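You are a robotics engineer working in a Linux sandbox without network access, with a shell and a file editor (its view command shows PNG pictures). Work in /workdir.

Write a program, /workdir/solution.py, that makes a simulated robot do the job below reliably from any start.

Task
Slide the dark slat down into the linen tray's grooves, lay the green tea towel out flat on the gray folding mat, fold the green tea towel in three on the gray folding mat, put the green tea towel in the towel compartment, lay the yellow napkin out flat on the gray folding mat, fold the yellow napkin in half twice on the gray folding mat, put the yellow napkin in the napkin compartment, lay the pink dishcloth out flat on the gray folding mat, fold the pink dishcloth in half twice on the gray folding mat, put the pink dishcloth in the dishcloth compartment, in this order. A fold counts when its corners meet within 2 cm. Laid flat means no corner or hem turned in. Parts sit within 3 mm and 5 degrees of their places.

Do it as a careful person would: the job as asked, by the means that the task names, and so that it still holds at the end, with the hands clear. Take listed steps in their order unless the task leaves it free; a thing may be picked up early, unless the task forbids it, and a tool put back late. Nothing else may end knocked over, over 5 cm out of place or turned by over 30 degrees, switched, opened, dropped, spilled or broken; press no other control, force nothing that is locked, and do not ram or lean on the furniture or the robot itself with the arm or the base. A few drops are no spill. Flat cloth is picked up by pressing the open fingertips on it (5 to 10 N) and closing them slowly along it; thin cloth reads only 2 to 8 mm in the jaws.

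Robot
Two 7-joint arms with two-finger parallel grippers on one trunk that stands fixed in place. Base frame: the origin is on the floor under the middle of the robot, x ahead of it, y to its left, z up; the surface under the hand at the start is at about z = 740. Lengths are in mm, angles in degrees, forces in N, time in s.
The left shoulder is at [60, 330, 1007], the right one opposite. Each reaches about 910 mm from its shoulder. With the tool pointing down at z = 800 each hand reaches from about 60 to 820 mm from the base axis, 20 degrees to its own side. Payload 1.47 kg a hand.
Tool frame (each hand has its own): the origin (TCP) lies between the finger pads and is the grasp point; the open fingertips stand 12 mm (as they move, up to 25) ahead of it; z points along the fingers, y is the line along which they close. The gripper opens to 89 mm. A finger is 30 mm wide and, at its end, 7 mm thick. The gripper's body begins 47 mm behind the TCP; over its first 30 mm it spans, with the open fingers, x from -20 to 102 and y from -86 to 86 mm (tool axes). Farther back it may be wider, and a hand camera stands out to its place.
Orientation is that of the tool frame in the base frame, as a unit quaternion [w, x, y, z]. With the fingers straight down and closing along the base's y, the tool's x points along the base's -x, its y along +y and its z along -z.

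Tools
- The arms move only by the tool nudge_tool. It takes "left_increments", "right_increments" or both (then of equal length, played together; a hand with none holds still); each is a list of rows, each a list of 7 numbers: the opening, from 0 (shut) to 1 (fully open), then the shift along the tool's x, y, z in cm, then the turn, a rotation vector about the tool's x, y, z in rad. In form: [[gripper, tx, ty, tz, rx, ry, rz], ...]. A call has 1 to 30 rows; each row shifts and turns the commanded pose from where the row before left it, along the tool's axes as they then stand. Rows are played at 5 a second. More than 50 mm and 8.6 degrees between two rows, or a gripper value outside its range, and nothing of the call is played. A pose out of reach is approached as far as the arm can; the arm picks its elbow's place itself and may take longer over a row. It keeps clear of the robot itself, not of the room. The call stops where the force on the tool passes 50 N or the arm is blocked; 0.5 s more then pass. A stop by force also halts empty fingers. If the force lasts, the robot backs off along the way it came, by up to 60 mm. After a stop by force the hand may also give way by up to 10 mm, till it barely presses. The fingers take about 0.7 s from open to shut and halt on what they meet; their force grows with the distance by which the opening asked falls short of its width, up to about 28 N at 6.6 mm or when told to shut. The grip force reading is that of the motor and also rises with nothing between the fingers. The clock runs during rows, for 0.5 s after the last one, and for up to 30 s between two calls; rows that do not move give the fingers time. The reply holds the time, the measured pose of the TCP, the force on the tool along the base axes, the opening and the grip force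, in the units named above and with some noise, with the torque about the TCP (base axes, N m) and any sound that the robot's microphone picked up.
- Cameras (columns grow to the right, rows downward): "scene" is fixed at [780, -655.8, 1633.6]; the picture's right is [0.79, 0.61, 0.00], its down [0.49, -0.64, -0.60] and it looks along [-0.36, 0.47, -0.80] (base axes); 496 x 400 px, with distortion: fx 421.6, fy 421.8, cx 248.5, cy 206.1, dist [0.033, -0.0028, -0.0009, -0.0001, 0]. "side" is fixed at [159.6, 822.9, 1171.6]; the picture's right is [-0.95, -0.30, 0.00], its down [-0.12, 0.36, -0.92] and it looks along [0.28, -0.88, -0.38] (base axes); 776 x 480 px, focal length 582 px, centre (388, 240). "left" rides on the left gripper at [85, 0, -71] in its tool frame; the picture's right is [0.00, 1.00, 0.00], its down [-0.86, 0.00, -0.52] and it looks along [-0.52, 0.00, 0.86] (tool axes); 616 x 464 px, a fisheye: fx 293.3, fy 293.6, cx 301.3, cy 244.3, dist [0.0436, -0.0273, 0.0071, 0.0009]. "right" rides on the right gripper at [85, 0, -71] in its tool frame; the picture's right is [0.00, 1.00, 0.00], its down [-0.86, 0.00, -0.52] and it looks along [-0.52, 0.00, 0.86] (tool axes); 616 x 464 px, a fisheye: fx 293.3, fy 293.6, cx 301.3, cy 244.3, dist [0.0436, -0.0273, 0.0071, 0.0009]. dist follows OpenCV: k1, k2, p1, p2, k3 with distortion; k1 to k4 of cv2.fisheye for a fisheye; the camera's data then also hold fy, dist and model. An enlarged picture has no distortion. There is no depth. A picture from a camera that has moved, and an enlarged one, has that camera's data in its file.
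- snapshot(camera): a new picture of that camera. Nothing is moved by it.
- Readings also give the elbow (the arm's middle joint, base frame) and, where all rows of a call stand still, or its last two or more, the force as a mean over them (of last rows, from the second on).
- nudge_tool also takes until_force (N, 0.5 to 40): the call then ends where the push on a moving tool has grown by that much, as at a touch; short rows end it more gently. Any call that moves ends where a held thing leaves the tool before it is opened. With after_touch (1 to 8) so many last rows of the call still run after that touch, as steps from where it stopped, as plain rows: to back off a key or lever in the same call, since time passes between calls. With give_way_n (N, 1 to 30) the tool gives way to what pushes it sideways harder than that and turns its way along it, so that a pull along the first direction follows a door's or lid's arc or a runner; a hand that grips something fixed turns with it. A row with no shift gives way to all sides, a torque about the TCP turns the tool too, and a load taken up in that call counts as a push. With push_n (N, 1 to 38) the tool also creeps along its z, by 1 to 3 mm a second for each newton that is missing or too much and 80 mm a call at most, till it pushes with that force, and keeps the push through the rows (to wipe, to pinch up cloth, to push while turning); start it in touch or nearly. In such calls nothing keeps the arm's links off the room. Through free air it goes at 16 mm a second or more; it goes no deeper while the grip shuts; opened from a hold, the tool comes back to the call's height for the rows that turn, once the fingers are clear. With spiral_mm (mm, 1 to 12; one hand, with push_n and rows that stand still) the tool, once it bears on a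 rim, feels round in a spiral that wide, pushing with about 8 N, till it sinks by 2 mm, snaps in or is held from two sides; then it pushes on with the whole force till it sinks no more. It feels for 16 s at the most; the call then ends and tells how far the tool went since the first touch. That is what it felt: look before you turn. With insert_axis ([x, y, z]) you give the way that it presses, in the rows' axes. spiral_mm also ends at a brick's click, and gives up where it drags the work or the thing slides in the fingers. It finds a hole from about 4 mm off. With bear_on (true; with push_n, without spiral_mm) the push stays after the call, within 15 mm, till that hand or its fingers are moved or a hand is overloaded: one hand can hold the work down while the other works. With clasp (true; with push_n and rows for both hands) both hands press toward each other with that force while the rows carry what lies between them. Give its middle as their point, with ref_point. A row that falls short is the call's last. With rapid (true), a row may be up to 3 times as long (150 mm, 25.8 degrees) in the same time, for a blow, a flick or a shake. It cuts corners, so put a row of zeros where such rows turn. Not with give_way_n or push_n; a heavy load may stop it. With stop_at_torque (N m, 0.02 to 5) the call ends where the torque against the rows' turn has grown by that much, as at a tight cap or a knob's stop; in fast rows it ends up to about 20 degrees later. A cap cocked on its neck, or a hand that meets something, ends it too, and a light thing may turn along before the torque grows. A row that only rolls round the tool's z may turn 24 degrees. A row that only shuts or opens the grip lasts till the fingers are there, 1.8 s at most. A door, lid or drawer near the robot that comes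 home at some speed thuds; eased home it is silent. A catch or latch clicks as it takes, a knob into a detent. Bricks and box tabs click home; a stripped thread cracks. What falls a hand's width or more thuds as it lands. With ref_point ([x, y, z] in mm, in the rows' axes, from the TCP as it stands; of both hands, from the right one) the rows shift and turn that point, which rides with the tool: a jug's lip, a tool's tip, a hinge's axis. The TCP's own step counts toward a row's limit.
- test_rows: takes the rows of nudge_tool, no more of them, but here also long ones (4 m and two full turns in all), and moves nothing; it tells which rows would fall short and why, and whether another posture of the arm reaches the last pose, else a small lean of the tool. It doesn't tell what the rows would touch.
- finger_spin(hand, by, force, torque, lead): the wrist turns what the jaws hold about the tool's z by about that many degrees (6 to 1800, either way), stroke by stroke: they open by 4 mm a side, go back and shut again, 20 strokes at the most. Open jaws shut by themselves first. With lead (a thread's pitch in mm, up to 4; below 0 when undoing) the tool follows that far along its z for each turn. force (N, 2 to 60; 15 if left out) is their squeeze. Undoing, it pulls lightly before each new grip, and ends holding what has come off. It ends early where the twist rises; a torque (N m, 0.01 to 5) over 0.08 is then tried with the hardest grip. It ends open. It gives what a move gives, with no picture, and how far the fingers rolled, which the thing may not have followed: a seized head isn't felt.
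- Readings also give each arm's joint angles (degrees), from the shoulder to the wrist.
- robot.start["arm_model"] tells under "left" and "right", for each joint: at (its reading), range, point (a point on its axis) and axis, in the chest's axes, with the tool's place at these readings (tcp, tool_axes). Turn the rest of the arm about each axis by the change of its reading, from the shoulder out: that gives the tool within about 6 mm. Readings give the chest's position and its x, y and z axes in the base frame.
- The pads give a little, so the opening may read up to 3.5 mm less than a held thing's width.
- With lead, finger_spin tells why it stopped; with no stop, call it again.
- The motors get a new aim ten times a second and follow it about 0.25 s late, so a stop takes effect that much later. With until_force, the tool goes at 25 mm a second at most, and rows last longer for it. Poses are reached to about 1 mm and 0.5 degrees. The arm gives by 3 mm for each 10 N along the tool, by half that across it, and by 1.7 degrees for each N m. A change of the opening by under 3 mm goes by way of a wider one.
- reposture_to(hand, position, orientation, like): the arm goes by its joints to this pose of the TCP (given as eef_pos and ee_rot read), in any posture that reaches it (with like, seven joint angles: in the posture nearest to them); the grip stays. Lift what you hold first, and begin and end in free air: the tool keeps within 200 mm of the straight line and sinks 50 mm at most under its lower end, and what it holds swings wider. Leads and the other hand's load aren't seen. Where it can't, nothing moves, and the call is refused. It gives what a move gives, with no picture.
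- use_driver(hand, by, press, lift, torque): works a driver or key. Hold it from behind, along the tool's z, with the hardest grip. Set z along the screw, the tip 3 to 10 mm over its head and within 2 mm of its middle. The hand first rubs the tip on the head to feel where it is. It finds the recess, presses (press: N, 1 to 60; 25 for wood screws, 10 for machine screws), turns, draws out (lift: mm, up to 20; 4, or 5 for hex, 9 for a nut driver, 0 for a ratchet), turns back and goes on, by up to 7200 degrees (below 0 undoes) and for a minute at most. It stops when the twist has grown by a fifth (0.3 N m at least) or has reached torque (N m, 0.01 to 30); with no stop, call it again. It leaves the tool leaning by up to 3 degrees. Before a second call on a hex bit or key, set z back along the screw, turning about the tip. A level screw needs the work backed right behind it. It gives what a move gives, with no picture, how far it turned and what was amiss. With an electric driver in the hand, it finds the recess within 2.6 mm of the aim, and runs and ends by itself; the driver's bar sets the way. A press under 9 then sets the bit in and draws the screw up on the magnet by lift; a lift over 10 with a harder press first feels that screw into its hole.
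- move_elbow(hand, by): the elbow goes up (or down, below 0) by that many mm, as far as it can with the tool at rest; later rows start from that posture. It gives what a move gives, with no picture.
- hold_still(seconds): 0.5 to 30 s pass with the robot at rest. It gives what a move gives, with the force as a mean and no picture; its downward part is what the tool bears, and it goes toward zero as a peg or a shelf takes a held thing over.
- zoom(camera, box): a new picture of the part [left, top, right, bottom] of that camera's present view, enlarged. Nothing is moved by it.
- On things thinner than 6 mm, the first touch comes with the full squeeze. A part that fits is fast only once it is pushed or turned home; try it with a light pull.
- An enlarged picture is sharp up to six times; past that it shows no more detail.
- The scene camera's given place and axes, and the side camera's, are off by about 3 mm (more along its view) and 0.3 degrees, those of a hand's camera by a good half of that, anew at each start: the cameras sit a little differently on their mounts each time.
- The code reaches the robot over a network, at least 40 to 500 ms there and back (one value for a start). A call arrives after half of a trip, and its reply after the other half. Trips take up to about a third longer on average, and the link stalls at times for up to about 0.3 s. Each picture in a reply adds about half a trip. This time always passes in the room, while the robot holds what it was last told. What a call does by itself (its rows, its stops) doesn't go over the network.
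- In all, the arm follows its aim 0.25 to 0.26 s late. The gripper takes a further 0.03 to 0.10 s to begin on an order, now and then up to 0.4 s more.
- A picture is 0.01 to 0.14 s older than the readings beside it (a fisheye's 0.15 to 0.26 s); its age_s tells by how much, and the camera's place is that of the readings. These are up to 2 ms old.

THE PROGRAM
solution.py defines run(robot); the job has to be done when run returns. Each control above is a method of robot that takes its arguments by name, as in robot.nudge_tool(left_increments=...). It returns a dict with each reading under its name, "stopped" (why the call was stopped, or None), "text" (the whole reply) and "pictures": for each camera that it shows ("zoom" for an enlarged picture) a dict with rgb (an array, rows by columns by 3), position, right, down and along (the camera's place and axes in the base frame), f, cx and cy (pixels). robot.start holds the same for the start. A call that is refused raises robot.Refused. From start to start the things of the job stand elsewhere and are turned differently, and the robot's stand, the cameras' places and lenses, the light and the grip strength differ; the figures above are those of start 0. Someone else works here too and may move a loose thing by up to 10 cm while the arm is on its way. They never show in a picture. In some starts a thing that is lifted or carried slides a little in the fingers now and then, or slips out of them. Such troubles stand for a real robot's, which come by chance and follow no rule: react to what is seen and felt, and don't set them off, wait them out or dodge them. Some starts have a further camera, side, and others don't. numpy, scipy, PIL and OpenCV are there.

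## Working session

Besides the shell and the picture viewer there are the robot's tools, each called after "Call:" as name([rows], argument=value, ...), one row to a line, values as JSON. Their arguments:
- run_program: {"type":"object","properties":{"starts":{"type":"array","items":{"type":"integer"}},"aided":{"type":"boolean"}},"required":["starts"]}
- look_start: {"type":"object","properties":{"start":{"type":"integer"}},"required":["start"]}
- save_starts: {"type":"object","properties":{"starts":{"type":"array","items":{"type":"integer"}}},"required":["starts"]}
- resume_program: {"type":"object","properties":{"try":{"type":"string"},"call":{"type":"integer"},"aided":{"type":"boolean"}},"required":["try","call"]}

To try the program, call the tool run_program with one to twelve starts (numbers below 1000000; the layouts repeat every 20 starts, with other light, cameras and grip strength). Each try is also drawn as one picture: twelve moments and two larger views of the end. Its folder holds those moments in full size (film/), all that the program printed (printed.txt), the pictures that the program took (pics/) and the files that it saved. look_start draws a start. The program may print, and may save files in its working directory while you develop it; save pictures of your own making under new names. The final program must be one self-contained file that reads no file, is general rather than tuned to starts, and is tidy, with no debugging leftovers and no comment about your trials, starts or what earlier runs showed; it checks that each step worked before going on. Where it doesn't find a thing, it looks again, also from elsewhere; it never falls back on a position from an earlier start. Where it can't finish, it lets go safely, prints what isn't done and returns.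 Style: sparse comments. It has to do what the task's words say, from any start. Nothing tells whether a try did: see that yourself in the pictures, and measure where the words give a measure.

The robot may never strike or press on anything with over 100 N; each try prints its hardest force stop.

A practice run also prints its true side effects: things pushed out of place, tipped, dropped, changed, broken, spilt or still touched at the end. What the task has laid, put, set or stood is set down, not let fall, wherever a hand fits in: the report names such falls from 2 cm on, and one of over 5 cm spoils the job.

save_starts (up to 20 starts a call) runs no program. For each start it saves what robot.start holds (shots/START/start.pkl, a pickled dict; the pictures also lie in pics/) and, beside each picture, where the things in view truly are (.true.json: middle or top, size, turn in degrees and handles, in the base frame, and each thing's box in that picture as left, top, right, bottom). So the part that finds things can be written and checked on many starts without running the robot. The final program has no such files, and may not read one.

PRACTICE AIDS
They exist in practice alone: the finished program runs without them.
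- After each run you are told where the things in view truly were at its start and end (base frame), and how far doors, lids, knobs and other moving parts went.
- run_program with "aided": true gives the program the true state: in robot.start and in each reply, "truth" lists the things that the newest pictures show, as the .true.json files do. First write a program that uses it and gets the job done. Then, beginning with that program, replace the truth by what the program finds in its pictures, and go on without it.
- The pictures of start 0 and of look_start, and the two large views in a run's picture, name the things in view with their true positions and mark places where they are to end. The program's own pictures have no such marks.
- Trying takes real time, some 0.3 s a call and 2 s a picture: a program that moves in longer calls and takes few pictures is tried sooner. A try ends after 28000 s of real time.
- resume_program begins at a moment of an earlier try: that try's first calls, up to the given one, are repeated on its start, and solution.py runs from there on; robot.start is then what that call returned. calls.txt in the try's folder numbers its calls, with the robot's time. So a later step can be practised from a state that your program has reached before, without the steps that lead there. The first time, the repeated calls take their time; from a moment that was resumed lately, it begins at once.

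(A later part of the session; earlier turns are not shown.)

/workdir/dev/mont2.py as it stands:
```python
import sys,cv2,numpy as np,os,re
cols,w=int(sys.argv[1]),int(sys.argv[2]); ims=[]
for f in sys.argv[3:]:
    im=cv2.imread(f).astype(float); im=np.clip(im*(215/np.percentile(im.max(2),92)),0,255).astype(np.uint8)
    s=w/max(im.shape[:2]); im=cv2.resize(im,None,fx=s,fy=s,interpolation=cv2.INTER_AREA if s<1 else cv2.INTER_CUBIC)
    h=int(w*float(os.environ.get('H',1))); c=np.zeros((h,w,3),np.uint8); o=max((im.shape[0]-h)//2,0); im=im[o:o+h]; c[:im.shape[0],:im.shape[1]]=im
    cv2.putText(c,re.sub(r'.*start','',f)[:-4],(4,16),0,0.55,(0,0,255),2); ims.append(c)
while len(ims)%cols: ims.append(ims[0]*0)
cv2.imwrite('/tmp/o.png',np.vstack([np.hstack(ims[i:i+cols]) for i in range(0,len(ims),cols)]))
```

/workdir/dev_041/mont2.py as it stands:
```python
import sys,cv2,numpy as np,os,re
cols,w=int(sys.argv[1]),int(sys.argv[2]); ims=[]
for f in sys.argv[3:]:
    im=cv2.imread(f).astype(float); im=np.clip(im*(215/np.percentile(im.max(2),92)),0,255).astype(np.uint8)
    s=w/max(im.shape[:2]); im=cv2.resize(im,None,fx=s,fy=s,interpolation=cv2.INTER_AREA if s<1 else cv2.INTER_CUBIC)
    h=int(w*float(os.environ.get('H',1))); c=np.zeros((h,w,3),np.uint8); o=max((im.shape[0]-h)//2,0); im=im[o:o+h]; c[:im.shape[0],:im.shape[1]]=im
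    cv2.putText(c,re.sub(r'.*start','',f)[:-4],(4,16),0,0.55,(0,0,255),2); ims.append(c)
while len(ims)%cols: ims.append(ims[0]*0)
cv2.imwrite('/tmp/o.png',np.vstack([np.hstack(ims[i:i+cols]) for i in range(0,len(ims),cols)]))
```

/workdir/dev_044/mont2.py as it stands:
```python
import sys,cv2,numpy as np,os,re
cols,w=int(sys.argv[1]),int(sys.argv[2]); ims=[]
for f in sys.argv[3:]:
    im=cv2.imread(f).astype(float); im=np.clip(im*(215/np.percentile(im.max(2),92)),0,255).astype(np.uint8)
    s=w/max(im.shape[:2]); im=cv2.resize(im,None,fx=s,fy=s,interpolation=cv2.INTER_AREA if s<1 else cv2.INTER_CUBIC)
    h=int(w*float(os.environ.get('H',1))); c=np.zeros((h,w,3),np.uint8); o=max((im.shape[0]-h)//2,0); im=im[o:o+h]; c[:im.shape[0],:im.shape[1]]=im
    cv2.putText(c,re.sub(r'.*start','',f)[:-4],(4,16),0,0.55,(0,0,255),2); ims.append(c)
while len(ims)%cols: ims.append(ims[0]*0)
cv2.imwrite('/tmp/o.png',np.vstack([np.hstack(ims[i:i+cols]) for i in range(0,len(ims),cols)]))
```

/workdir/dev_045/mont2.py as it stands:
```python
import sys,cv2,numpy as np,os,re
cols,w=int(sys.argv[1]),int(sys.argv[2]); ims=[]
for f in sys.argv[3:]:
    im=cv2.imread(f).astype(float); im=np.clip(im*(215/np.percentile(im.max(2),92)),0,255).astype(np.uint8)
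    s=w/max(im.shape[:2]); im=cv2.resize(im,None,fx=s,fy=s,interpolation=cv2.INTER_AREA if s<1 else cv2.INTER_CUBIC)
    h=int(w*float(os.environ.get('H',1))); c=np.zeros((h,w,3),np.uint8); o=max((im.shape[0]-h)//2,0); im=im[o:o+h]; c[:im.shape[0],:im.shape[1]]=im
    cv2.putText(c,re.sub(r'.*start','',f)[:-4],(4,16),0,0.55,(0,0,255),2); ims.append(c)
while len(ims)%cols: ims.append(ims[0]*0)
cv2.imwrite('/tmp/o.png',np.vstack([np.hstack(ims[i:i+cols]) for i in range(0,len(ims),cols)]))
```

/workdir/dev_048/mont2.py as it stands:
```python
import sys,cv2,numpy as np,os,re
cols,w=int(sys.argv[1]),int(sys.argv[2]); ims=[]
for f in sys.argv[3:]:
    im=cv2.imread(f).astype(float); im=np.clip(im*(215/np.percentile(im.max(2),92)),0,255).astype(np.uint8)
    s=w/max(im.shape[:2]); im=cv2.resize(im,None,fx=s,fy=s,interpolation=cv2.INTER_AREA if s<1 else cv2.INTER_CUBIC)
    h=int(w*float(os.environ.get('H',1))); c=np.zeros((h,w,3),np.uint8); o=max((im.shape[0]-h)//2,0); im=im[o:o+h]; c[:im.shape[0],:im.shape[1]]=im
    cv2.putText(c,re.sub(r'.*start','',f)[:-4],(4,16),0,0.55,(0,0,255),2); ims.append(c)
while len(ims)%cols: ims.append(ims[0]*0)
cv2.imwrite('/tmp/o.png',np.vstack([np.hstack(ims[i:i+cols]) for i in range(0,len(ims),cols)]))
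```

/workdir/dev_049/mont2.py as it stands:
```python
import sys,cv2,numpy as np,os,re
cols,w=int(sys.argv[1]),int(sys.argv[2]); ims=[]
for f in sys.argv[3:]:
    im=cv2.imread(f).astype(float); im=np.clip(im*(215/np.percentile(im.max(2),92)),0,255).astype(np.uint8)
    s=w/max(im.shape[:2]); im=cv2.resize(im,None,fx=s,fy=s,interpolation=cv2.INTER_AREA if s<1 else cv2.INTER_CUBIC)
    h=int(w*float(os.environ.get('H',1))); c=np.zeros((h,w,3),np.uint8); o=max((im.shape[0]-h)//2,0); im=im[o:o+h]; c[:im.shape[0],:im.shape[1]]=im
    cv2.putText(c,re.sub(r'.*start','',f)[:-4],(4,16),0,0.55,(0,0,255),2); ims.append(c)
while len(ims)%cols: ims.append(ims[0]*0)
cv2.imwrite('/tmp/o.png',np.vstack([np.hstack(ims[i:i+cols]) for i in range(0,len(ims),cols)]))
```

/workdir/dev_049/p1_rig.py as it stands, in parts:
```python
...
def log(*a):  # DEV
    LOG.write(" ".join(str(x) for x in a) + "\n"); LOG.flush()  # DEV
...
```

View /tmp/o.png

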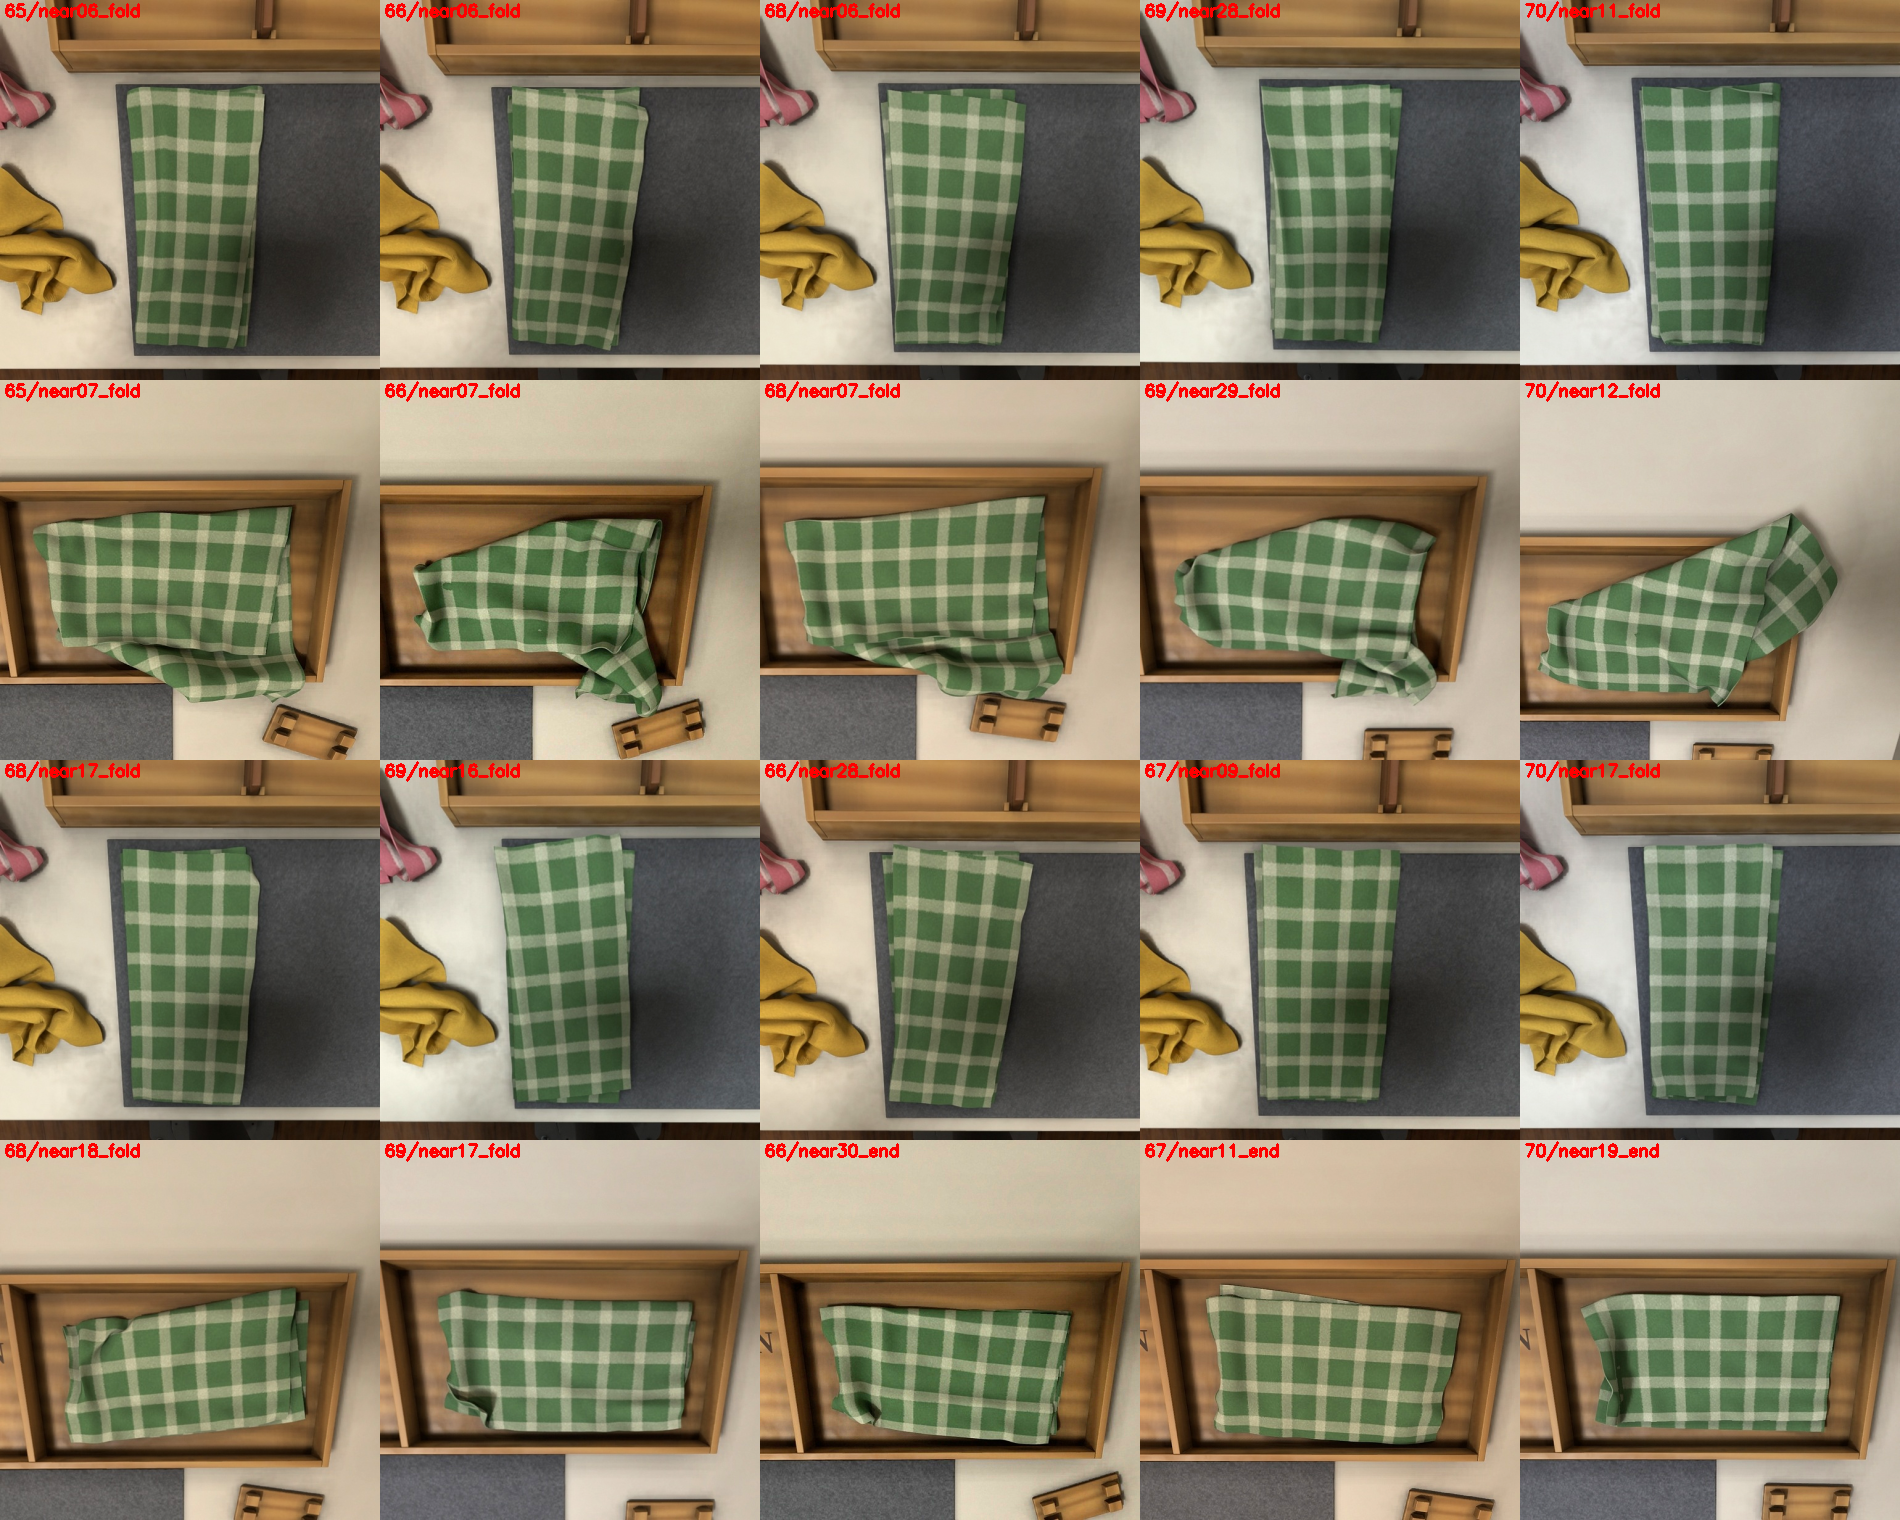

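```bash
cd /workdir/runs; cat > ../dev/edges.py <<'EOF'
import re,glob,sys
for d in sorted(glob.glob('0[34][0-9]_start*')):
    if int(d[:3])<int(sys.argv[1]): continue
    try: L=open(d+'/log.txt').read().split('\n')
    except: continue
    for i,l in enumerate(L):
        if re.match(r'SAVE \d+ edge',l):
            pre=[x for x in L[max(0,i-12):i] if x.startswith('LOOK')]
            name=pre[-1].split()[1] if pre else '?'; area=float(pre[-1].split()[3]) if pre else 0
            j=i+1; seg=[]
            while j<len(L) and not L[j].startswith('STATE'): seg.append(L[j]); j+=1
            k=[n for n,x in enumerate(seg) if x.startswith('PINCH')]
            if not k: continue
            p=[n for n,x in enumerate(seg) if x.startswith('PRESS')][0]
            m=re.search(r'n\d+ (\w) (\[.*?\]) err (\[.*?\]) F (\[.*?\])',seg[p-1])
            ws=[re.search(r' w ([\d.]+)',x).group(1) for x in seg[k[0]-1:k[0]+3] if ' w ' in x]
            look=[x for x in seg if x.startswith('LOOK')]
            ex=[x for x in seg if x.startswith('EXCESS')]
            kind='T' if name=='green' else 'Q' if area>26000 else 'S'
            print(kind,d[:3],d[9:],l[5:],m.group(1),m.group(2),'ez',m.group(3).split(',')[2],'Fz',m.group(4).split(',')[2][:-1],'w',ws,len(k),'->',re.search(r'area.*?misfit [\d.]+',look[-1]).group(0)[5:] if look else '', L[j].split()[2] if j<len(L) else '')
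EOF
python3 ../dev/edges.py 40 | sort -s -k1,1 | cut -c1-190
```

```text
Q 040 12 11 edge 19 l [295, 54, 745, 270, 4, -6, 53] ez  -2.3 Fz  12.4 w ['4.3', '4.3', '4.3'] 1 -> 17281.0 True [141. 124. 129. 130.] misfit 11.1 None
Q 040 13 6 edge 17 l [294, 40, 743, 272, 4, -6, 53] ez  0.8 Fz  7.8 w ['4.1', '3.3', '3.3'] 1 -> 14644.0 True [124. 121. 130. 109.] misfit 7.2 None
Q 040 14 8 edge 27 l [302, 34, 741, 273, 4, -6, 53] ez  2.4 Fz  8.2 w ['3.7', '3.7', '3.7'] 1 -> 17441.0 True [139. 138. 121. 131.] misfit 7.2 None
Q 040 17 7 edge 18 l [297, 50, 741, 268, 4, -6, 53] ez  3.1 Fz  6.3 w ['3.0', '3.0', '3.0'] 1 -> 15347.0 True [125. 129. 112. 128.] misfit 11.2 None
Q 040 19 12 edge 14 l [292, 47, 743, 269, 4, -6, 53] ez  1.0 Fz  7.9 w ['2.4', '2.4', '2.4'] 1 -> 14570.0 True [109. 131. 106. 136.] misfit 3.4 None
Q 040 2 3 edge 16 l [296, 32, 741, 270, 4, -6, 53] ez  2.3 Fz  11.0 w ['2.9', '2.9', '2.9'] 1 -> 14566.0 True [136. 106. 134. 107.] misfit 4.9 None
Q 040 3 8 edge 18 l [296, 50, 745, 269, 4, -6, 53] ez  -0.7 Fz  5.2 w ['4.1', '4.1', '4.1'] 1 -> 14300.0 True [109. 133. 104. 135.] misfit 7.8 None
Q 040 8 5 edge 11 l [290, 51, 741, 270, 4, -6, 52] ez  3.5 Fz  2.2 w ['0.6', '62.0', '62.0'] 2 -> 29392.0 True [242. 117. 229. 133.] misfit 11.9 None
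Q 041 12 12 edge 21 l [299, 52, 745, 269, 4, -6, 53] ez  -1.2 Fz  8.4 w ['2.7', '2.7', '24.4'] 1 -> 15958.0 True [125. 132. 111. 136.] misfit 5.3 None
Q 041 19 21 edge 15 l [290, 40, 743, 272, 4, -6, 53] ez  1.2 Fz  6.1 w ['2.8', '2.8', '23.9'] 1 -> 17939.0 True [136. 130. 135. 137.] misfit 18.5 None
Q 041 4 6 edge 14 l [292, 48, 743, 268, 4, -6, 53] ez  1.0 Fz  6.1 w ['4.0', '4.0', '24.2'] 1 -> 17305.0 True [133. 130. 130. 131.] misfit 5.2 2
Q 041 45 9 edge 22 l [302, 46, 743, 267, 4, -6, 53] ez  1.1 Fz  4.1 w ['9.0', '9.0', '23.1'] 1 -> 17780.0 True [138. 136. 126. 132.] misfit 6.3 None
Q 041 46 15 edge 17 l [297, 44, 745, 267, 4, -6, 53] ez  -1.0 Fz  7.1 w ['2.9', '2.9', '24.0'] 1 -> 18393.0 True [143. 127. 139. 137.] misfit 21.2 None
Q 041 5 8 edge 20 l [298, 50, 743, 268, 4, -6, 53] ez  0.7 Fz  7.2 w ['2.9', '2.9', '23.4'] 1 -> 17824.0 True [134. 132. 133. 132.] misfit 4.7 2
Q 044 11 5 edge 19 l [295, 51, 745, 272, 4, -6, 53] ez  -0.9 Fz  6.6 w ['2.0', '2.0', '24.6'] 1 -> 16551.0 True [136. 132. 129. 117.] misfit 8.0 2
Q 044 12 7 edge 27 r [303, 3, 744, -89, 4, 0, 53] ez  -1.4 Fz  7.9 w ['6.7', '6.7', '24.3'] 1 -> 17782.0 True [134. 128. 133. 135.] misfit 4.4 2
Q 044 12 16 edge 20 r [296, 4, 740, -91, 4, 0, 53] ez  3.2 Fz  5.7 w ['2.7', '2.7', '23.6'] 1 -> 18825.0 True [145. 132. 134. 136.] misfit 9.0 2
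Q 044 13 7 edge 18 r [297, -3, 742, -90, 4, 0, 53] ez  1.3 Fz  4.5 w ['3.4', '3.4', '23.7'] 1 -> 16655.0 True [124. 132. 122. 135.] misfit 3.3 2
Q 044 15 6 edge 13 l [291, 50, 743, 268, 4, -6, 52] ez  0.7 Fz  6.8 w ['9.7', '9.7', '23.5'] 1 -> 17450.0 True [137. 136. 124. 129.] misfit 8.3 2
Q 044 2 5 edge 20 l [301, 44, 743, 269, 4, -6, 53] ez  1.0 Fz  9.1 w ['3.7', '3.7', '23.7'] 1 -> 19163.0 True [139. 150. 131. 134.] misfit 7.1 2
Q 044 3 9 edge 22 r [300, 6, 742, -93, 4, 0, 53] ez  1.4 Fz  3.8 w ['2.9', '2.9', '23.3'] 1 -> 17900.0 True [142. 137. 122. 134.] misfit 7.6 2
Q 044 35 4 edge 26 r [301, 6, 736, -93, 4, 0, 53] ez  7.0 Fz  5.9 w ['5.0', '5.0', '23.9'] 1 -> 17848.0 True [133. 134. 132. 133.] misfit 6.5 2
Q 044 4 6 edge 22 l [301, 49, 745, 269, 4, -6, 53] ez  -0.8 Fz  3.9 w ['3.6', '3.6', '23.8'] 1 -> 18267.0 True [145. 132. 129. 134.] misfit 9.5 2
Q 044 45 9 edge 26 l [303, 42, 743, 270, 4, -6, 53] ez  0.7 Fz  7.1 w ['5.6', '5.6', '24.2'] 1 -> 17588.0 True [142. 126. 127. 135.] misfit 7.4 2
Q 044 46 4 edge 45 l [323, 38, 743, 272, 4, -6, 53] ez  1.1 Fz  8.6 w ['2.8', '2.8', '24.2'] 1 -> 17651.0 True [134. 132. 147. 118.] misfit 10.6 2
Q 045 54 19 edge 12 r [290, 0, 742, -91, 4, 0, 51] ez  1.7 Fz  4.6 w ['3.6', '3.6', '24.3'] 1 -> 19823.0 True [151. 130. 142. 140.] misfit 9.0 None
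Q 045 54 59 edge 19 r [296, -3, 740, -90, 4, 0, 53] ez  3.1 Fz  2.7 w ['7.6', '3.2', '23.6'] 1 -> 20404.0 True [140. 157. 132. 142.] misfit 8.6 None
Q 045 54 76 edge 19 r [297, 4, 742, -93, 4, 0, 53] ez  1.4 Fz  5.8 w ['2.6', '2.6', '24.5'] 1 -> 18366.0 True [135. 135. 135. 135.] misfit 6.3 2
Q 045 54 85 edge 22 r [299, 1, 742, -88, 4, 0, 53] ez  1.3 Fz  2.5 w ['2.8', '2.8', '23.8'] 1 -> 17678.0 True [135. 136. 127. 132.] misfit 8.7 None
Q 045 55 16 edge 17 r [297, -1, 744, -98, 4, -1, 53] ez  -0.7 Fz  2.8 w ['2.3', '2.3', '24.0'] 1 -> 20560.0 True [136. 147. 147. 141.] misfit 7.5 None
Q 045 55 31 edge 21 r [300, -7, 744, -88, 4, 0, 53] ez  -0.7 Fz  5.3 w ['4.5', '4.5', '24.3'] 1 -> 18097.0 True [134. 131. 140. 130.] misfit 7.5 2
Q 045 55 41 edge 27 r [306, -5, 742, -89, 4, 0, 53] ez  1.3 Fz  4.8 w ['3.4', '3.0', '23.4'] 1 -> 18913.0 True [134. 138. 139. 137.] misfit 11.7 2
Q 045 55 56 edge 22 r [302, -6, 742, -86, 4, 0, 53] ez  1.3 Fz  2.7 w ['3.4', '3.4', '23.4'] 1 -> 18941.0 True [137. 141. 137. 136.] misfit 11.9 2
Q 045 55 66 edge 28 r [307, 15, 744, -92, 4, 0, 53] ez  -0.6 Fz  3.3 w ['3.5', '3.5', '23.6'] 1 -> 18141.0 True [137. 141. 126. 133.] misfit 12.6 None
Q 045 55 85 edge 25 r [304, 7, 742, -92, 4, 0, 53] ez  1.1 Fz  5.0 w ['9.7', '9.7', '24.3'] 1 -> 20699.0 True [169. 122. 138. 151.] misfit 17.3 None
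Q 045 55 99 edge 27 r [305, 3, 744, -91, 4, 0, 53] ez  -0.4 Fz  3.5 w ['3.1', '3.1', '24.6'] 1 -> 18225.0 True [130. 135. 141. 134.] misfit 10.4 None
Q 045 58 64 edge 23 r [302, -14, 740, -88, 4, 0, 53] ez  3.1 Fz  4.6 w ['12.2', '12.2', '23.6'] 1 -> 18803.0 True [134. 137. 141. 133.] misfit 11.4 2
Q 045 58 75 edge 21 r [299, 0, 740, -90, 4, 0, 53] ez  3.3 Fz  4.5 w ['3.3', '3.3', '24.3'] 1 -> 16865.0 True [122. 136. 123. 136.] misfit 5.6 2
Q 045 58 85 edge 23 r [301, -5, 742, -90, 4, 0, 53] ez  1.5 Fz  2.2 w ['2.8', '2.8', '23.9'] 1 -> 17087.0 True [117. 135. 137. 133.] misfit 8.4 2
Q 045 60 25 edge 18 r [296, 2, 744, -91, 4, 0, 53] ez  -0.6 Fz  2.4 w ['3.8', '3.8', '23.7'] 1 -> 18607.0 True [133. 146. 137. 128.] misfit 11.6 None
Q 045 60 36 edge 20 r [297, -6, 742, -91, 4, 0, 53] ez  1.0 Fz  6.9 w ['2.9', '2.9', '23.5'] 1 -> 17395.0 True [148. 113. 140. 124.] misfit 4.7 None
Q 045 60 47 edge 20 r [298, 6, 742, -92, 4, 0, 53] ez  1.4 Fz  2.8 w ['4.0', '4.0', '23.7'] 1 -> 18881.0 True [134. 140. 137. 136.] misfit 9.2 2
Q 045 60 56 edge 20 r [297, -5, 742, -89, 4, 0, 53] ez  1.3 Fz  3.0 w ['3.4', '3.4', '24.3'] 1 -> 18261.0 True [126. 151. 135. 133.] misfit 21.1 None
Q 045 60 63 edge 19 r [297, -5, 740, -91, 4, 0, 53] ez  3.4 Fz  4.8 w ['3.0', '3.0', '23.8'] 1 -> 16583.0 True [125. 132. 133. 124.] misfit 6.2 2
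Q 045 60 84 edge 24 r [302, -5, 742, -92, 4, 0, 53] ez  1.5 Fz  4.5 w ['3.4', '3.4', '23.7'] 1 -> 17475.0 True [132. 140. 130. 127.] misfit 10.9 None
Q 045 60 99 edge 22 r [300, 0, 742, -94, 4, 0, 53] ez  1.3 Fz  2.8 w ['3.4', '3.4', '24.5'] 1 -> 18169.0 True [132. 137. 136. 132.] misfit 5.9 2
Q 045 60 109 edge 24 r [301, 3, 742, -91, 4, 0, 53] ez  1.3 Fz  2.5 w ['3.8', '3.8', '23.7'] 1 -> 17929.0 True [134. 138. 132. 129.] misfit 5.6 2
Q 045 62 34 edge 14 r [292, -1, 742, -93, 4, 0, 53] ez  1.2 Fz  5.2 w ['9.3', '8.3', '24.2'] 1 -> 19497.0 True [137. 139. 134. 146.] misfit 5.1 None
Q 045 62 52 edge 21 r [299, -3, 744, -92, 4, 0, 53] ez  -0.7 Fz  6.9 w ['3.3', '3.3', '23.8'] 1 -> 18079.0 True [137. 138. 129. 133.] misfit 11.0 None
Q 045 62 71 edge 20 r [297, 2, 744, -89, 4, 0, 53] ez  -1.3 Fz  8.6 w ['3.7', '3.7', '24.4'] 1 -> 17820.0 True [134. 133. 131. 132.] misfit 6.0 2
Q 045 62 82 edge 20 r [297, -6, 742, -93, 4, 0, 53] ez  1.2 Fz  3.9 w ['3.5', '3.5', '24.1'] 1 -> 17131.0 True [123. 134. 134. 132.] misfit 6.6 2
Q 045 63 31 edge 18 r [293, -16, 742, -90, 4, 0, 53] ez  1.2 Fz  5.8 w ['3.3', '3.3', '24.0'] 1 -> 18851.0 True [135. 135. 146. 132.] misfit 9.4 None
Q 045 63 38 edge 15 r [291, 6, 740, -91, 4, 0, 53] ez  3.4 Fz  4.5 w ['2.6', '2.6', '24.2'] 1 -> 18281.0 True [143. 136. 129. 132.] misfit 10.5 None
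Q 045 63 55 edge 18 r [293, -6, 744, -89, 4, 0, 53] ez  -0.7 Fz  2.1 w ['8.4', '8.4', '24.5'] 1 -> 17751.0 True [137. 138. 126. 130.] misfit 12.4 2
Q 045 63 87 edge 25 r [301, -8, 742, -92, 4, 0, 53] ez  1.4 Fz  4.5 w ['3.2', '3.2', '23.7'] 1 -> 18164.0 True [134. 136. 132. 134.] misfit 3.3 2
Q 045 63 97 edge 22 r [297, 4, 740, -90, 4, 0, 53] ez  3.3 Fz  4.5 w ['3.0', '3.0', '24.5'] 1 -> 17823.0 True [132. 133. 136. 130.] misfit 9.7 2
Q 045 63 105 edge 18 r [293, 4, 742, -89, 4, 0, 53] ez  1.3 Fz  4.0 w ['4.1', '4.1', '24.3'] 1 -> 17331.0 True [129. 133. 130. 131.] misfit 4.5 2
Q 045 64 53 edge 24 r [301, 3, 744, -91, 4, 0, 53] ez  -0.5 Fz  2.8 w ['3.1', '3.1', '24.1'] 1 -> 18457.0 True [137. 138. 134. 134.] misfit 12.1 2
Q 045 64 69 edge 28 r [305, -2, 744, -90, 4, 0, 53] ez  -0.7 Fz  2.5 w ['4.0', '4.0', '24.4'] 1 -> 18915.0 True [137. 141. 138. 132.] misfit 12.0 2
Q 045 64 90 edge 24 r [302, -7, 738, -89, 4, 0, 53] ez  5.5 Fz  5.4 w ['3.3', '3.3', '24.0'] 1 -> 17727.0 True [127. 133. 136. 136.] misfit 14.6 2
Q 048 46 6 edge 48 r [399, 91, 742, -181, 0, -4, 53] ez  1.2 Fz  2.7 w ['4.2', '4.2', '23.6'] 1 -> 19135.0 True [142. 126. 148. 135.] misfit 4.2 None
Q 048 47 4 edge 48 r [388, 100, 744, -182, 0, -4, 53] ez  -0.6 Fz  3.8 w ['10.1', '10.1', '24.1'] 1 -> 20942.0 True [193. 112. 183. 152.] misfit 66.9 None
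Q 048 48 7 edge 48 r [396, 79, 742, -178, 0, -4, 53] ez  1.4 Fz  2.8 w ['3.6', '3.6', '24.0'] 1 -> 18407.0 True [150. 130. 130. 133.] misfit 14.1 None
Q 048 48 17 edge 48 r [397, 99, 742, -180, 0, -4, 53] ez  1.6 Fz  2.7 w ['3.8', '3.8', '23.8'] 1 -> 18633.0 True [146. 127. 140. 131.] misfit 4.0 None
Q 048 49 4 edge 48 r [390, 107, 742, -185, 0, -4, 53] ez  1.1 Fz  2.7 w ['9.7', '9.7', '24.1'] 1 -> 18807.0 True [133. 136. 135. 142.] misfit 4.1 2
Q 048 49 14 edge 48 r [393, 87, 742, -180, 0, -4, 53] ez  1.4 Fz  2.3 w ['2.9', '2.9', '23.8'] 1 -> 18923.0 True [144. 136. 135. 133.] misfit 6.2 None
Q 048 50 10 edge 48 r [399, 99, 742, -179, 0, -4, 53] ez  1.0 Fz  5.1 w ['3.9', '3.9', '23.7'] 1 -> 18420.0 True [141. 128. 140. 131.] misfit 3.8 None
Q 048 50 16 edge 48 r [399, 88, 742, -179, 0, -4, 53] ez  0.8 Fz  4.6 w ['3.5', '3.5', '24.0'] 1 -> 18195.0 True [140. 131. 134. 132.] misfit 5.0 2
Q 048 52 9 edge 48 r [387, 98, 742, -181, 0, -4, 53] ez  1.4 Fz  3.2 w ['3.9', '3.9', '24.2'] 1 -> 16120.0 True [127. 128. 114. 137.] misfit 6.2 2
Q 049 66 35 edge 48 r [386, 106, 742, -182, 0, -4, 53] ez  0.8 Fz  3.6 w ['9.1', '8.6', '38.1'] 1 -> 23103.0 True [224. 115. 147. 151.] misfit 10.4 None
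Q 049 67 21 edge 48 r [385, 119, 742, -181, 0, -4, 53] ez  1.4 Fz  2.4 w ['2.7', '2.7', '38.3'] 1 -> 19794.0 True [148. 131. 145. 140.] misfit 9.4 None
Q 049 67 28 edge 48 r [385, 99, 740, -181, 0, -4, 53] ez  2.8 Fz  4.2 w ['10.1', '10.1', '38.0'] 1 -> 23117.0 True [215. 131. 130. 156.] misfit 25.7 None
Q 049 67 38 edge 48 r [395, 110, 742, -182, 0, -4, 53] ez  1.4 Fz  2.1 w ['3.3', '4.0', '37.9'] 1 -> 18326.0 True [133. 132. 138. 137.] misfit 6.4 2
Q 049 70 26 edge 48 r [393, 99, 742, -179, 0, -4, 53] ez  1.5 Fz  2.6 w ['12.3', '12.3', '38.3'] 1 -> 18431.0 True [132. 137. 138. 133.] misfit 6.6 2
S 041 4 7 edge 143 l [424, 48, 745, 264, 5, -7, 53] ez  0.4 Fz  5.0 w ['6.5', '6.5', '6.5'] 1 -> 16953.0 True [132. 135. 137. 116.] misfit 10.8 3
S 041 4 8 edge 91 l [367, -1, 744, 91, 6, 0, 53] ez  0.6 Fz  4.6 w ['7.8', '5.4', '5.4'] 1 -> 16109.0 True [128. 122. 127. 127.] misfit 4.2 4
S 041 5 9 edge 143 l [421, 49, 745, 268, 6, -6, 53] ez  0.3 Fz  4.1 w ['3.2', '3.2', '3.4'] 1 -> 18053.0 True [133. 135. 140. 129.] misfit 8.0 None
S 044 11 8 edge 147 l [423, -1, 746, 267, 6, 0, 53] ez  -1.3 Fz  2.3 w ['6.5', '5.0', '5.0'] 1 -> 16292.0 True [134. 119. 126. 128.] misfit 9.5 5
S 044 12 10 edge 138 l [414, 7, 744, 270, 6, 0, 53] ez  0.4 Fz  4.2 w ['8.7', '5.5', '5.2'] 1 -> 16655.0 True [130. 125. 127. 130.] misfit 3.4 5
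S 044 13 10 edge 136 r [415, -1, 746, -267, 6, 0, 53] ez  -1.6 Fz  3.6 w ['2.7', '2.6', '2.6'] 1 -> 16611.0 True [126. 142. 122. 128.] misfit 11.9 5
S 044 15 9 edge 140 r [416, -4, 744, -95, 6, 0, 53] ez  0.6 Fz  4.0 w ['3.6', '3.6', '3.6'] 1 -> 17504.0 True [134. 125. 131. 140.] misfit 13.3 None
S 044 2 8 edge 139 r [419, 4, 742, -269, 6, 0, 53] ez  2.5 Fz  4.1 w ['9.2', '3.2', '3.2'] 1 -> 19526.0 True [135. 145. 131. 148.] misfit 7.8 None
S 044 3 12 edge 135 r [414, 6, 740, -99, 6, -1, 53] ez  4.5 Fz  5.7 w ['4.6', '4.6', '4.6'] 1 -> 18187.0 True [130. 132. 138. 137.] misfit 8.5 5
S 044 35 7 edge 143 l [418, 3, 742, 91, 6, 0, 53] ez  2.7 Fz  5.4 w ['9.1', '3.5', '3.5'] 1 -> 16365.0 True [131. 123. 128. 127.] misfit 6.5 5
S 044 4 9 edge 139 l [417, 5, 744, 264, 6, -1, 53] ez  0.5 Fz  2.2 w ['4.2', '4.2', '4.2'] 1 -> 17244.0 True [136. 123. 128. 138.] misfit 15.7 5
S 044 45 12 edge 138 l [415, 1, 742, 267, 6, 0, 53] ez  2.6 Fz  2.4 w ['9.2', '3.5', '3.5'] 1 -> 18502.0 True [200.  95. 130. 157.] misfit 12.3 None
S 044 46 7 edge 156 r [434, 1, 742, -269, 6, 0, 53] ez  2.8 Fz  4.2 w ['10.2', '8.4', '8.4'] 1 -> 20089.0 True [140. 137. 137. 154.] misfit 14.4 None
S 045 54 78 edge 136 r [414, -2, 742, -93, 6, 0, 53] ez  2.4 Fz  6.2 w ['11.9', '4.4', '4.4'] 1 -> 18646.0 True [118. 147. 143. 144.] misfit 20.5 None
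S 045 55 33 edge 143 r [423, 2, 742, -263, 6, 1, 53] ez  2.3 Fz  4.1 w ['10.5', '1.9', '1.9'] 1 -> 22685.0 True [158. 164. 127. 205.] misfit 60.9 None
S 045 55 43 edge 134 r [413, -4, 744, -270, 6, 0, 53] ez  0.7 Fz  2.1 w ['3.7', '3.3', '3.3'] 1 -> 16947.0 True [129. 133. 123. 140.] misfit 17.4 None
S 045 55 58 edge 135 r [415, 4, 742, -266, 6, 0, 53] ez  2.6 Fz  4.0 w ['4.5', '4.5', '4.5'] 1 -> 17925.0 True [140. 123. 133. 137.] misfit 14.3 3
S 045 58 66 edge 143 r [422, -2, 740, -262, 6, 1, 53] ez  4.5 Fz  3.8 w ['8.0', '3.2', '3.2'] 1 -> 18581.0 True [137. 129. 130. 148.] misfit 11.9 None
S 045 58 77 edge 135 r [413, 1, 742, -90, 6, 0, 53] ez  2.3 Fz  4.5 w ['4.3', '4.1', '4.1'] 1 -> 16573.0 True [131. 121. 137. 123.] misfit 7.2 None
S 045 58 87 edge 141 r [420, -5, 742, -264, 6, 1, 53] ez  2.6 Fz  6.3 w ['4.8', '4.8', '4.8'] 1 -> 16750.0 True [128. 117. 125. 147.] misfit 8.6 None
S 045 60 49 edge 140 r [419, -1, 742, -95, 6, -1, 53] ez  2.8 Fz  3.7 w ['5.2', '4.9', '4.9'] 1 -> 16991.0 True [121. 135. 117. 145.] misfit 11.2 None
S 045 60 65 edge 139 r [417, -8, 742, -95, 6, -1, 53] ez  2.9 Fz  3.6 w ['7.7', '3.3', '3.3'] 1 -> 15499.0 True [118. 126. 119. 131.] misfit 5.0 3
S 045 60 101 edge 131 l [409, 0, 744, 269, 6, 0, 53] ez  0.6 Fz  2.1 w ['3.7', '3.0', '3.0'] 1 -> 18225.0 True [120. 125. 139. 161.] misfit 17.4 None
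S 045 60 111 edge 136 l [414, 2, 742, 90, 6, 0, 53] ez  2.4 Fz  6.4 w ['8.8', '6.0', '6.0'] 1 -> 16031.0 True [130. 118. 130. 126.] misfit 5.2 3
S 045 62 73 edge 141 r [419, 9, 744, -266, 6, 0, 53] ez  0.7 Fz  2.9 w ['9.6', '6.4', '3.1'] 1 -> 19191.0 True [146. 138. 133. 140.] misfit 17.5 None
S 045 62 84 edge 140 r [417, -8, 740, -90, 6, 0, 53] ez  4.5 Fz  6.9 w ['3.6', '3.6', '3.6'] 1 -> 16972.0 True [127. 128. 137. 132.] misfit 17.6 None
S 045 63 57 edge 139 r [415, 3, 744, -266, 6, 0, 53] ez  0.3 Fz  2.4 w ['3.0', '3.0', '3.0'] 1 -> 18574.0 True [147. 131. 133. 134.] misfit 8.4 None
S 045 63 89 edge 140 r [415, -13, 742, -91, 6, 0, 53] ez  2.8 Fz  4.0 w ['4.0', '3.4', '3.4'] 1 -> 16924.0 True [121. 133. 127. 137.] misfit 7.4 3
S 045 63 99 edge 140 l [416, 5, 744, 93, 6, 0, 53] ez  0.7 Fz  2.9 w ['4.0', '4.0', '4.0'] 1 -> 16603.0 True [129. 125. 127. 137.] misfit 19.5 None
S 045 63 107 edge 135 l [410, 3, 742, 90, 6, 0, 53] ez  2.3 Fz  6.8 w ['3.9', '3.5', '3.5'] 1 -> 15926.0 True [128. 120. 119. 136.] misfit 9.1 None
S 045 64 55 edge 139 r [418, 1, 742, -96, 6, -1, 53] ez  2.4 Fz  2.7 w ['3.5', '2.4', '2.4'] 1 -> 19989.0 True [133. 132. 149. 153.] misfit 16.1 None
S 045 64 71 edge 141 r [418, -1, 742, -270, 6, 0, 53] ez  2.4 Fz  4.3 w ['2.6', '2.6', '2.6'] 1 -> 19423.0 True [138. 132. 133. 154.] misfit 15.7 None
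S 045 64 92 edge 141 r [419, -4, 744, -266, 6, 0, 53] ez  0.4 Fz  6.8 w ['3.8', '3.3', '3.3'] 1 -> 18926.0 True [140. 125. 153. 134.] misfit 10.2 None
S 048 49 6 edge 52 r [335, -82, 743, -92, 6, 0, 57] ez  0.5 Fz  2.8 w ['4.5', '3.9', '3.9'] 3 -> 14946.0 True [114. 140. 113. 122.] misfit 11.8 None
S 048 49 7 edge 52 r [437, -35, 741, -91, -6, 0, 57] ez  2.0 Fz  3.6 w ['4.5', '3.9', '3.9'] 2 -> 14946.0 True [114. 140. 113. 122.] misfit 11.8 None
S 048 49 8 edge 52 r [369, -34, 741, -269, 6, 0, 57] ez  2.6 Fz  5.2 w ['4.4', '4.4', '3.9'] 1 -> 14946.0 True [114. 140. 113. 122.] misfit 11.8 None
S 048 50 18 edge 52 l [352, -99, 741, 91, 6, 0, 57] ez  2.6 Fz  2.8 w ['7.6', '6.1', '5.7'] 3 -> 16215.0 True [131. 121. 137. 119.] misfit 10.8 3
S 048 50 19 edge 52 l [435, -45, 741, 265, -6, 0, 57] ez  2.2 Fz  3.3 w ['8.6', '5.5', '5.2'] 2 -> 16215.0 True [131. 121. 137. 119.] misfit 10.8 3
S 048 50 20 edge 52 l [373, -39, 745, 92, 6, 0, 57] ez  -1.1 Fz  3.8 w ['6.6', '5.7', '5.7'] 1 -> 16215.0 True [131. 121. 137. 119.] misfit 10.8 3
S 048 52 11 edge 52 l [390, -118, 745, 181, 0, 6, 57] ez  -1.5 Fz  2.2 w ['5.3', '5.3', '5.3'] 3 -> 15736.0 True [108. 132. 130. 134.] misfit 14.3 None
S 048 52 12 edge 52 l [399, -85, 743, 173, 1, 5, 57] ez  0.2 Fz  3.1 w ['9.2', '9.2', '9.2'] 2 -> 15736.0 True [108. 132. 130. 134.] misfit 14.3 None
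S 048 52 13 edge 52 l [362, -38, 743, 269, 6, 0, 57] ez  0.7 Fz  2.8 w ['7.9', '5.8', '5.8'] 1 -> 15736.0 True [108. 132. 130. 134.] misfit 14.3 None
S 049 67 40 edge 52 r [393, -124, 743, -182, 0, 6, 57] ez  0.7 Fz  2.7 w ['5.9', '5.1', '4.8'] 1 -> 17207.0 True [136. 136. 133. 118.] misfit 7.2 3
S 049 70 28 edge 52 r [387, -135, 743, -184, 0, 6, 57] ez  0.5 Fz  3.3 w ['5.2', '4.8', '4.5'] 1 -> 17531.0 True [128. 135. 127. 137.] misfit 6.6 3
T 041 17 18 edge 22 r [297, 116, 739, -92, 5, 0, 53] ez  4.5 Fz  6.0 w ['6.6', '4.5', '4.5'] 1 -> 37985.0 True [140. 274. 138. 267.] misfit 10.1 2
T 041 3 14 edge 9 r [288, 98, 743, -93, 5, 0, 50] ez  0.1 Fz  6.0 w ['4.8', '4.8', '4.6'] 1 -> 36187.0 True [262. 147. 261. 130.] misfit 9.3 2
T 045 54 5 edge 22 r [299, 101, 741, -90, 5, 0, 53] ez  2.9 Fz  3.2 w ['6.4', '4.7', '4.7'] 1 -> 36877.0 True [132. 262. 140. 276.] misfit 8.9 2
T 045 55 9 edge 17 r [296, 115, 743, -90, 5, 0, 53] ez  0.9 Fz  2.4 w ['5.1', '5.0', '5.0'] 1 -> 37645.0 True [143. 264. 141. 260.] misfit 9.1 2
T 045 56 5 edge 17 r [295, 79, 743, -86, 5, 0, 53] ez  1.1 Fz  3.2 w ['9.7', '4.1', '4.1'] 1 -> 38870.0 True [160. 240. 138. 285.] misfit 18.9 None
T 045 56 18 edge 12 r [290, 87, 743, -88, 5, 0, 51] ez  0.6 Fz  4.5 w ['7.3', '3.7', '3.7'] 1 -> 37275.0 True [145. 286. 124. 276.] misfit 25.6 None
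T 045 58 58 edge 10 r [291, 114, 741, -98, 5, -1, 49] ez  2.9 Fz  4.2 w ['5.6', '5.2', '4.7'] 1 -> 37857.0 True [147. 266. 137. 264.] misfit 9.8 2
T 045 59 5 edge 20 r [297, 99, 743, -91, 5, 0, 53] ez  1.1 Fz  2.8 w ['8.3', '6.8', '2.4'] 1 -> 39256.0 True [292. 250. 274.  69.] misfit 33.9 None
T 045 60 6 edge 14 r [291, 99, 743, -88, 5, 0, 53] ez  0.9 Fz  2.6 w ['7.3', '5.4', '4.5'] 1 -> 37210.0 True [138. 270. 134. 271.] misfit 9.0 2
T 045 61 50 edge 7 r [288, 94, 745, -89, 5, 0, 46] ez  0.8 Fz  3.8 w ['9.4', '8.5', '2.9'] 1 -> 31812.0 True [241. 163. 271.  88.] misfit 15.4 None
T 045 62 5 edge 11 r [290, 91, 743, -92, 5, 0, 50] ez  1.0 Fz  3.2 w ['6.1', '4.6', '4.6'] 1 -> 36248.0 True [139. 263. 134. 261.] misfit 5.6 2
T 045 63 13 edge 13 r [288, 102, 741, -90, 5, 0, 52] ez  2.6 Fz  4.7 w ['8.1', '6.0', '6.0'] 1 -> 37312.0 True [139. 268. 136. 272.] misfit 6.8 2
T 045 64 5 edge 11 r [290, 81, 741, -86, 5, 0, 50] ez  2.6 Fz  4.3 w ['6.8', '4.4', '4.2'] 1 -> 41210.0 True [263. 167. 266. 156.] misfit 25.6 None
T 045 64 32 edge -1 r [283, 72, 746, -90, 5, 0, 40] ez  0.3 Fz  9.9 w ['2.4', '2.4', '2.4'] 1 -> 35679.0 True [235. 267. 143. 274.] misfit 77.9 None
T 045 64 47 edge 2 r [285, 97, 744, -90, 5, 0, 41] ez  2.0 Fz  3.5 w ['4.8', '4.5', '4.5'] 1 -> 38769.0 True [146. 269. 145. 262.] misfit 10.2 2
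T 048 44 15 edge 64 r [293, 91, 742, -92, 4, 0, 56] ez  2.9 Fz  2.7 w ['4.4', '4.4', '4.4'] 1 -> 34645.0 True [137. 262. 132. 249.] misfit 16.9 None
T 049 65 6 edge 53 r [295, 102, 740, -92, 5, 0, 58] ez  2.5 Fz  6.4 w ['9.0', '3.6', '3.6'] 1 -> 47972.0 True [276. 210. 259. 190.] misfit 61.3 None
T 049 66 6 edge 53 r [296, 104, 744, -95, 5, 0, 58] ez  -0.9 Fz  2.5 w ['8.3', '2.8', '2.8'] 1 -> 37738.0 True [234. 245.  78. 307.] misfit 32.8 None
T 049 66 28 edge 52 r [300, 102, 740, -94, 5, 0, 57] ez  2.7 Fz  6.1 w ['4.3', '4.3', '4.3'] 1 -> 35968.0 True [150. 270. 124. 257.] misfit 9.7 2
T 049 67 9 edge 48 r [299, 94, 743, -92, 5, 0, 53] ez  0.9 Fz  3.1 w ['6.4', '5.0', '4.7'] 1 -> 38955.0 True [148. 268. 146. 259.] misfit 9.4 2
T 049 68 6 edge 50 r [291, 112, 744, -90, 5, 0, 55] ez  -1.5 Fz  3.2 w ['7.9', '3.6', '3.3'] 1 -> 48132.0 True [291. 221. 257. 170.] misfit 45.6 None
T 049 68 17 edge 53 r [289, 97, 741, -93, 5, 0, 49] ez  2.8 Fz  5.6 w ['5.4', '5.5', '5.5'] 1 -> 37035.0 True [292. 140. 261. 130.] misfit 11.9 None
T 049 69 16 edge 57 r [292, 109, 742, -91, 4, 0, 55] ez  0.8 Fz  4.6 w ['4.4', '4.4', '3.8'] 1 -> 37669.0 True [138. 273. 142. 268.] misfit 20.6 None
T 049 69 28 edge 51 r [291, 112, 741, -92, 5, 0, 52] ez  2.7 Fz  7.9 w ['7.3', '2.9', '2.9'] 1 -> 38655.0 True [206. 263. 149. 291.] misfit 60.1 None
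T 049 70 11 edge 53 r [293, 101, 742, -89, 5, 0, 53] ez  0.9 Fz  4.9 w ['7.4', '7.9', '8.8'] 1 -> 44609.0 True [407. 223. 319.  95.] misfit 115.2 None
T 049 70 17 edge 52 r [299, 100, 744, -94, 5, 0, 57] ez  -1.1 Fz  4.6 w ['6.3', '5.9', '5.3'] 1 -> 36885.0 True [141. 268. 137. 258.] misfit 9.6 2
```

```bash
cd /workdir/runs; H=1 python3 ../dev/mont2.py 6 320 049_start66/near35_fold.jpg 049_start66/near36_fold.jpg 049_start66/near37_fold.jpg 049_start67/near21_fold.jpg 049_start67/near22_fold.jpg 049_start67/near23_fold.jpg 049_start67/near28_fold.jpg 049_start67/near29_fold.jpg 049_start67/near30_fold.jpg 049_start66/near41_fold.jpg 049_start67/near15_fold.jpg 049_start67/near34_fold.jpg 049_start67/near38_fold.jpg 049_start67/near39_fold.jpg 049_start67/near40_fold.jpg 049_start67/near42_end.jpg 049_start70/near26_fold.jpg 049_start70/near27_fold.jpg 049_start70/near28_fold.jpg 049_start70/near30_end.jpg 049_start68/near33_fold.jpg 049_start68/top34.jpg
```

```text
(no output)
```

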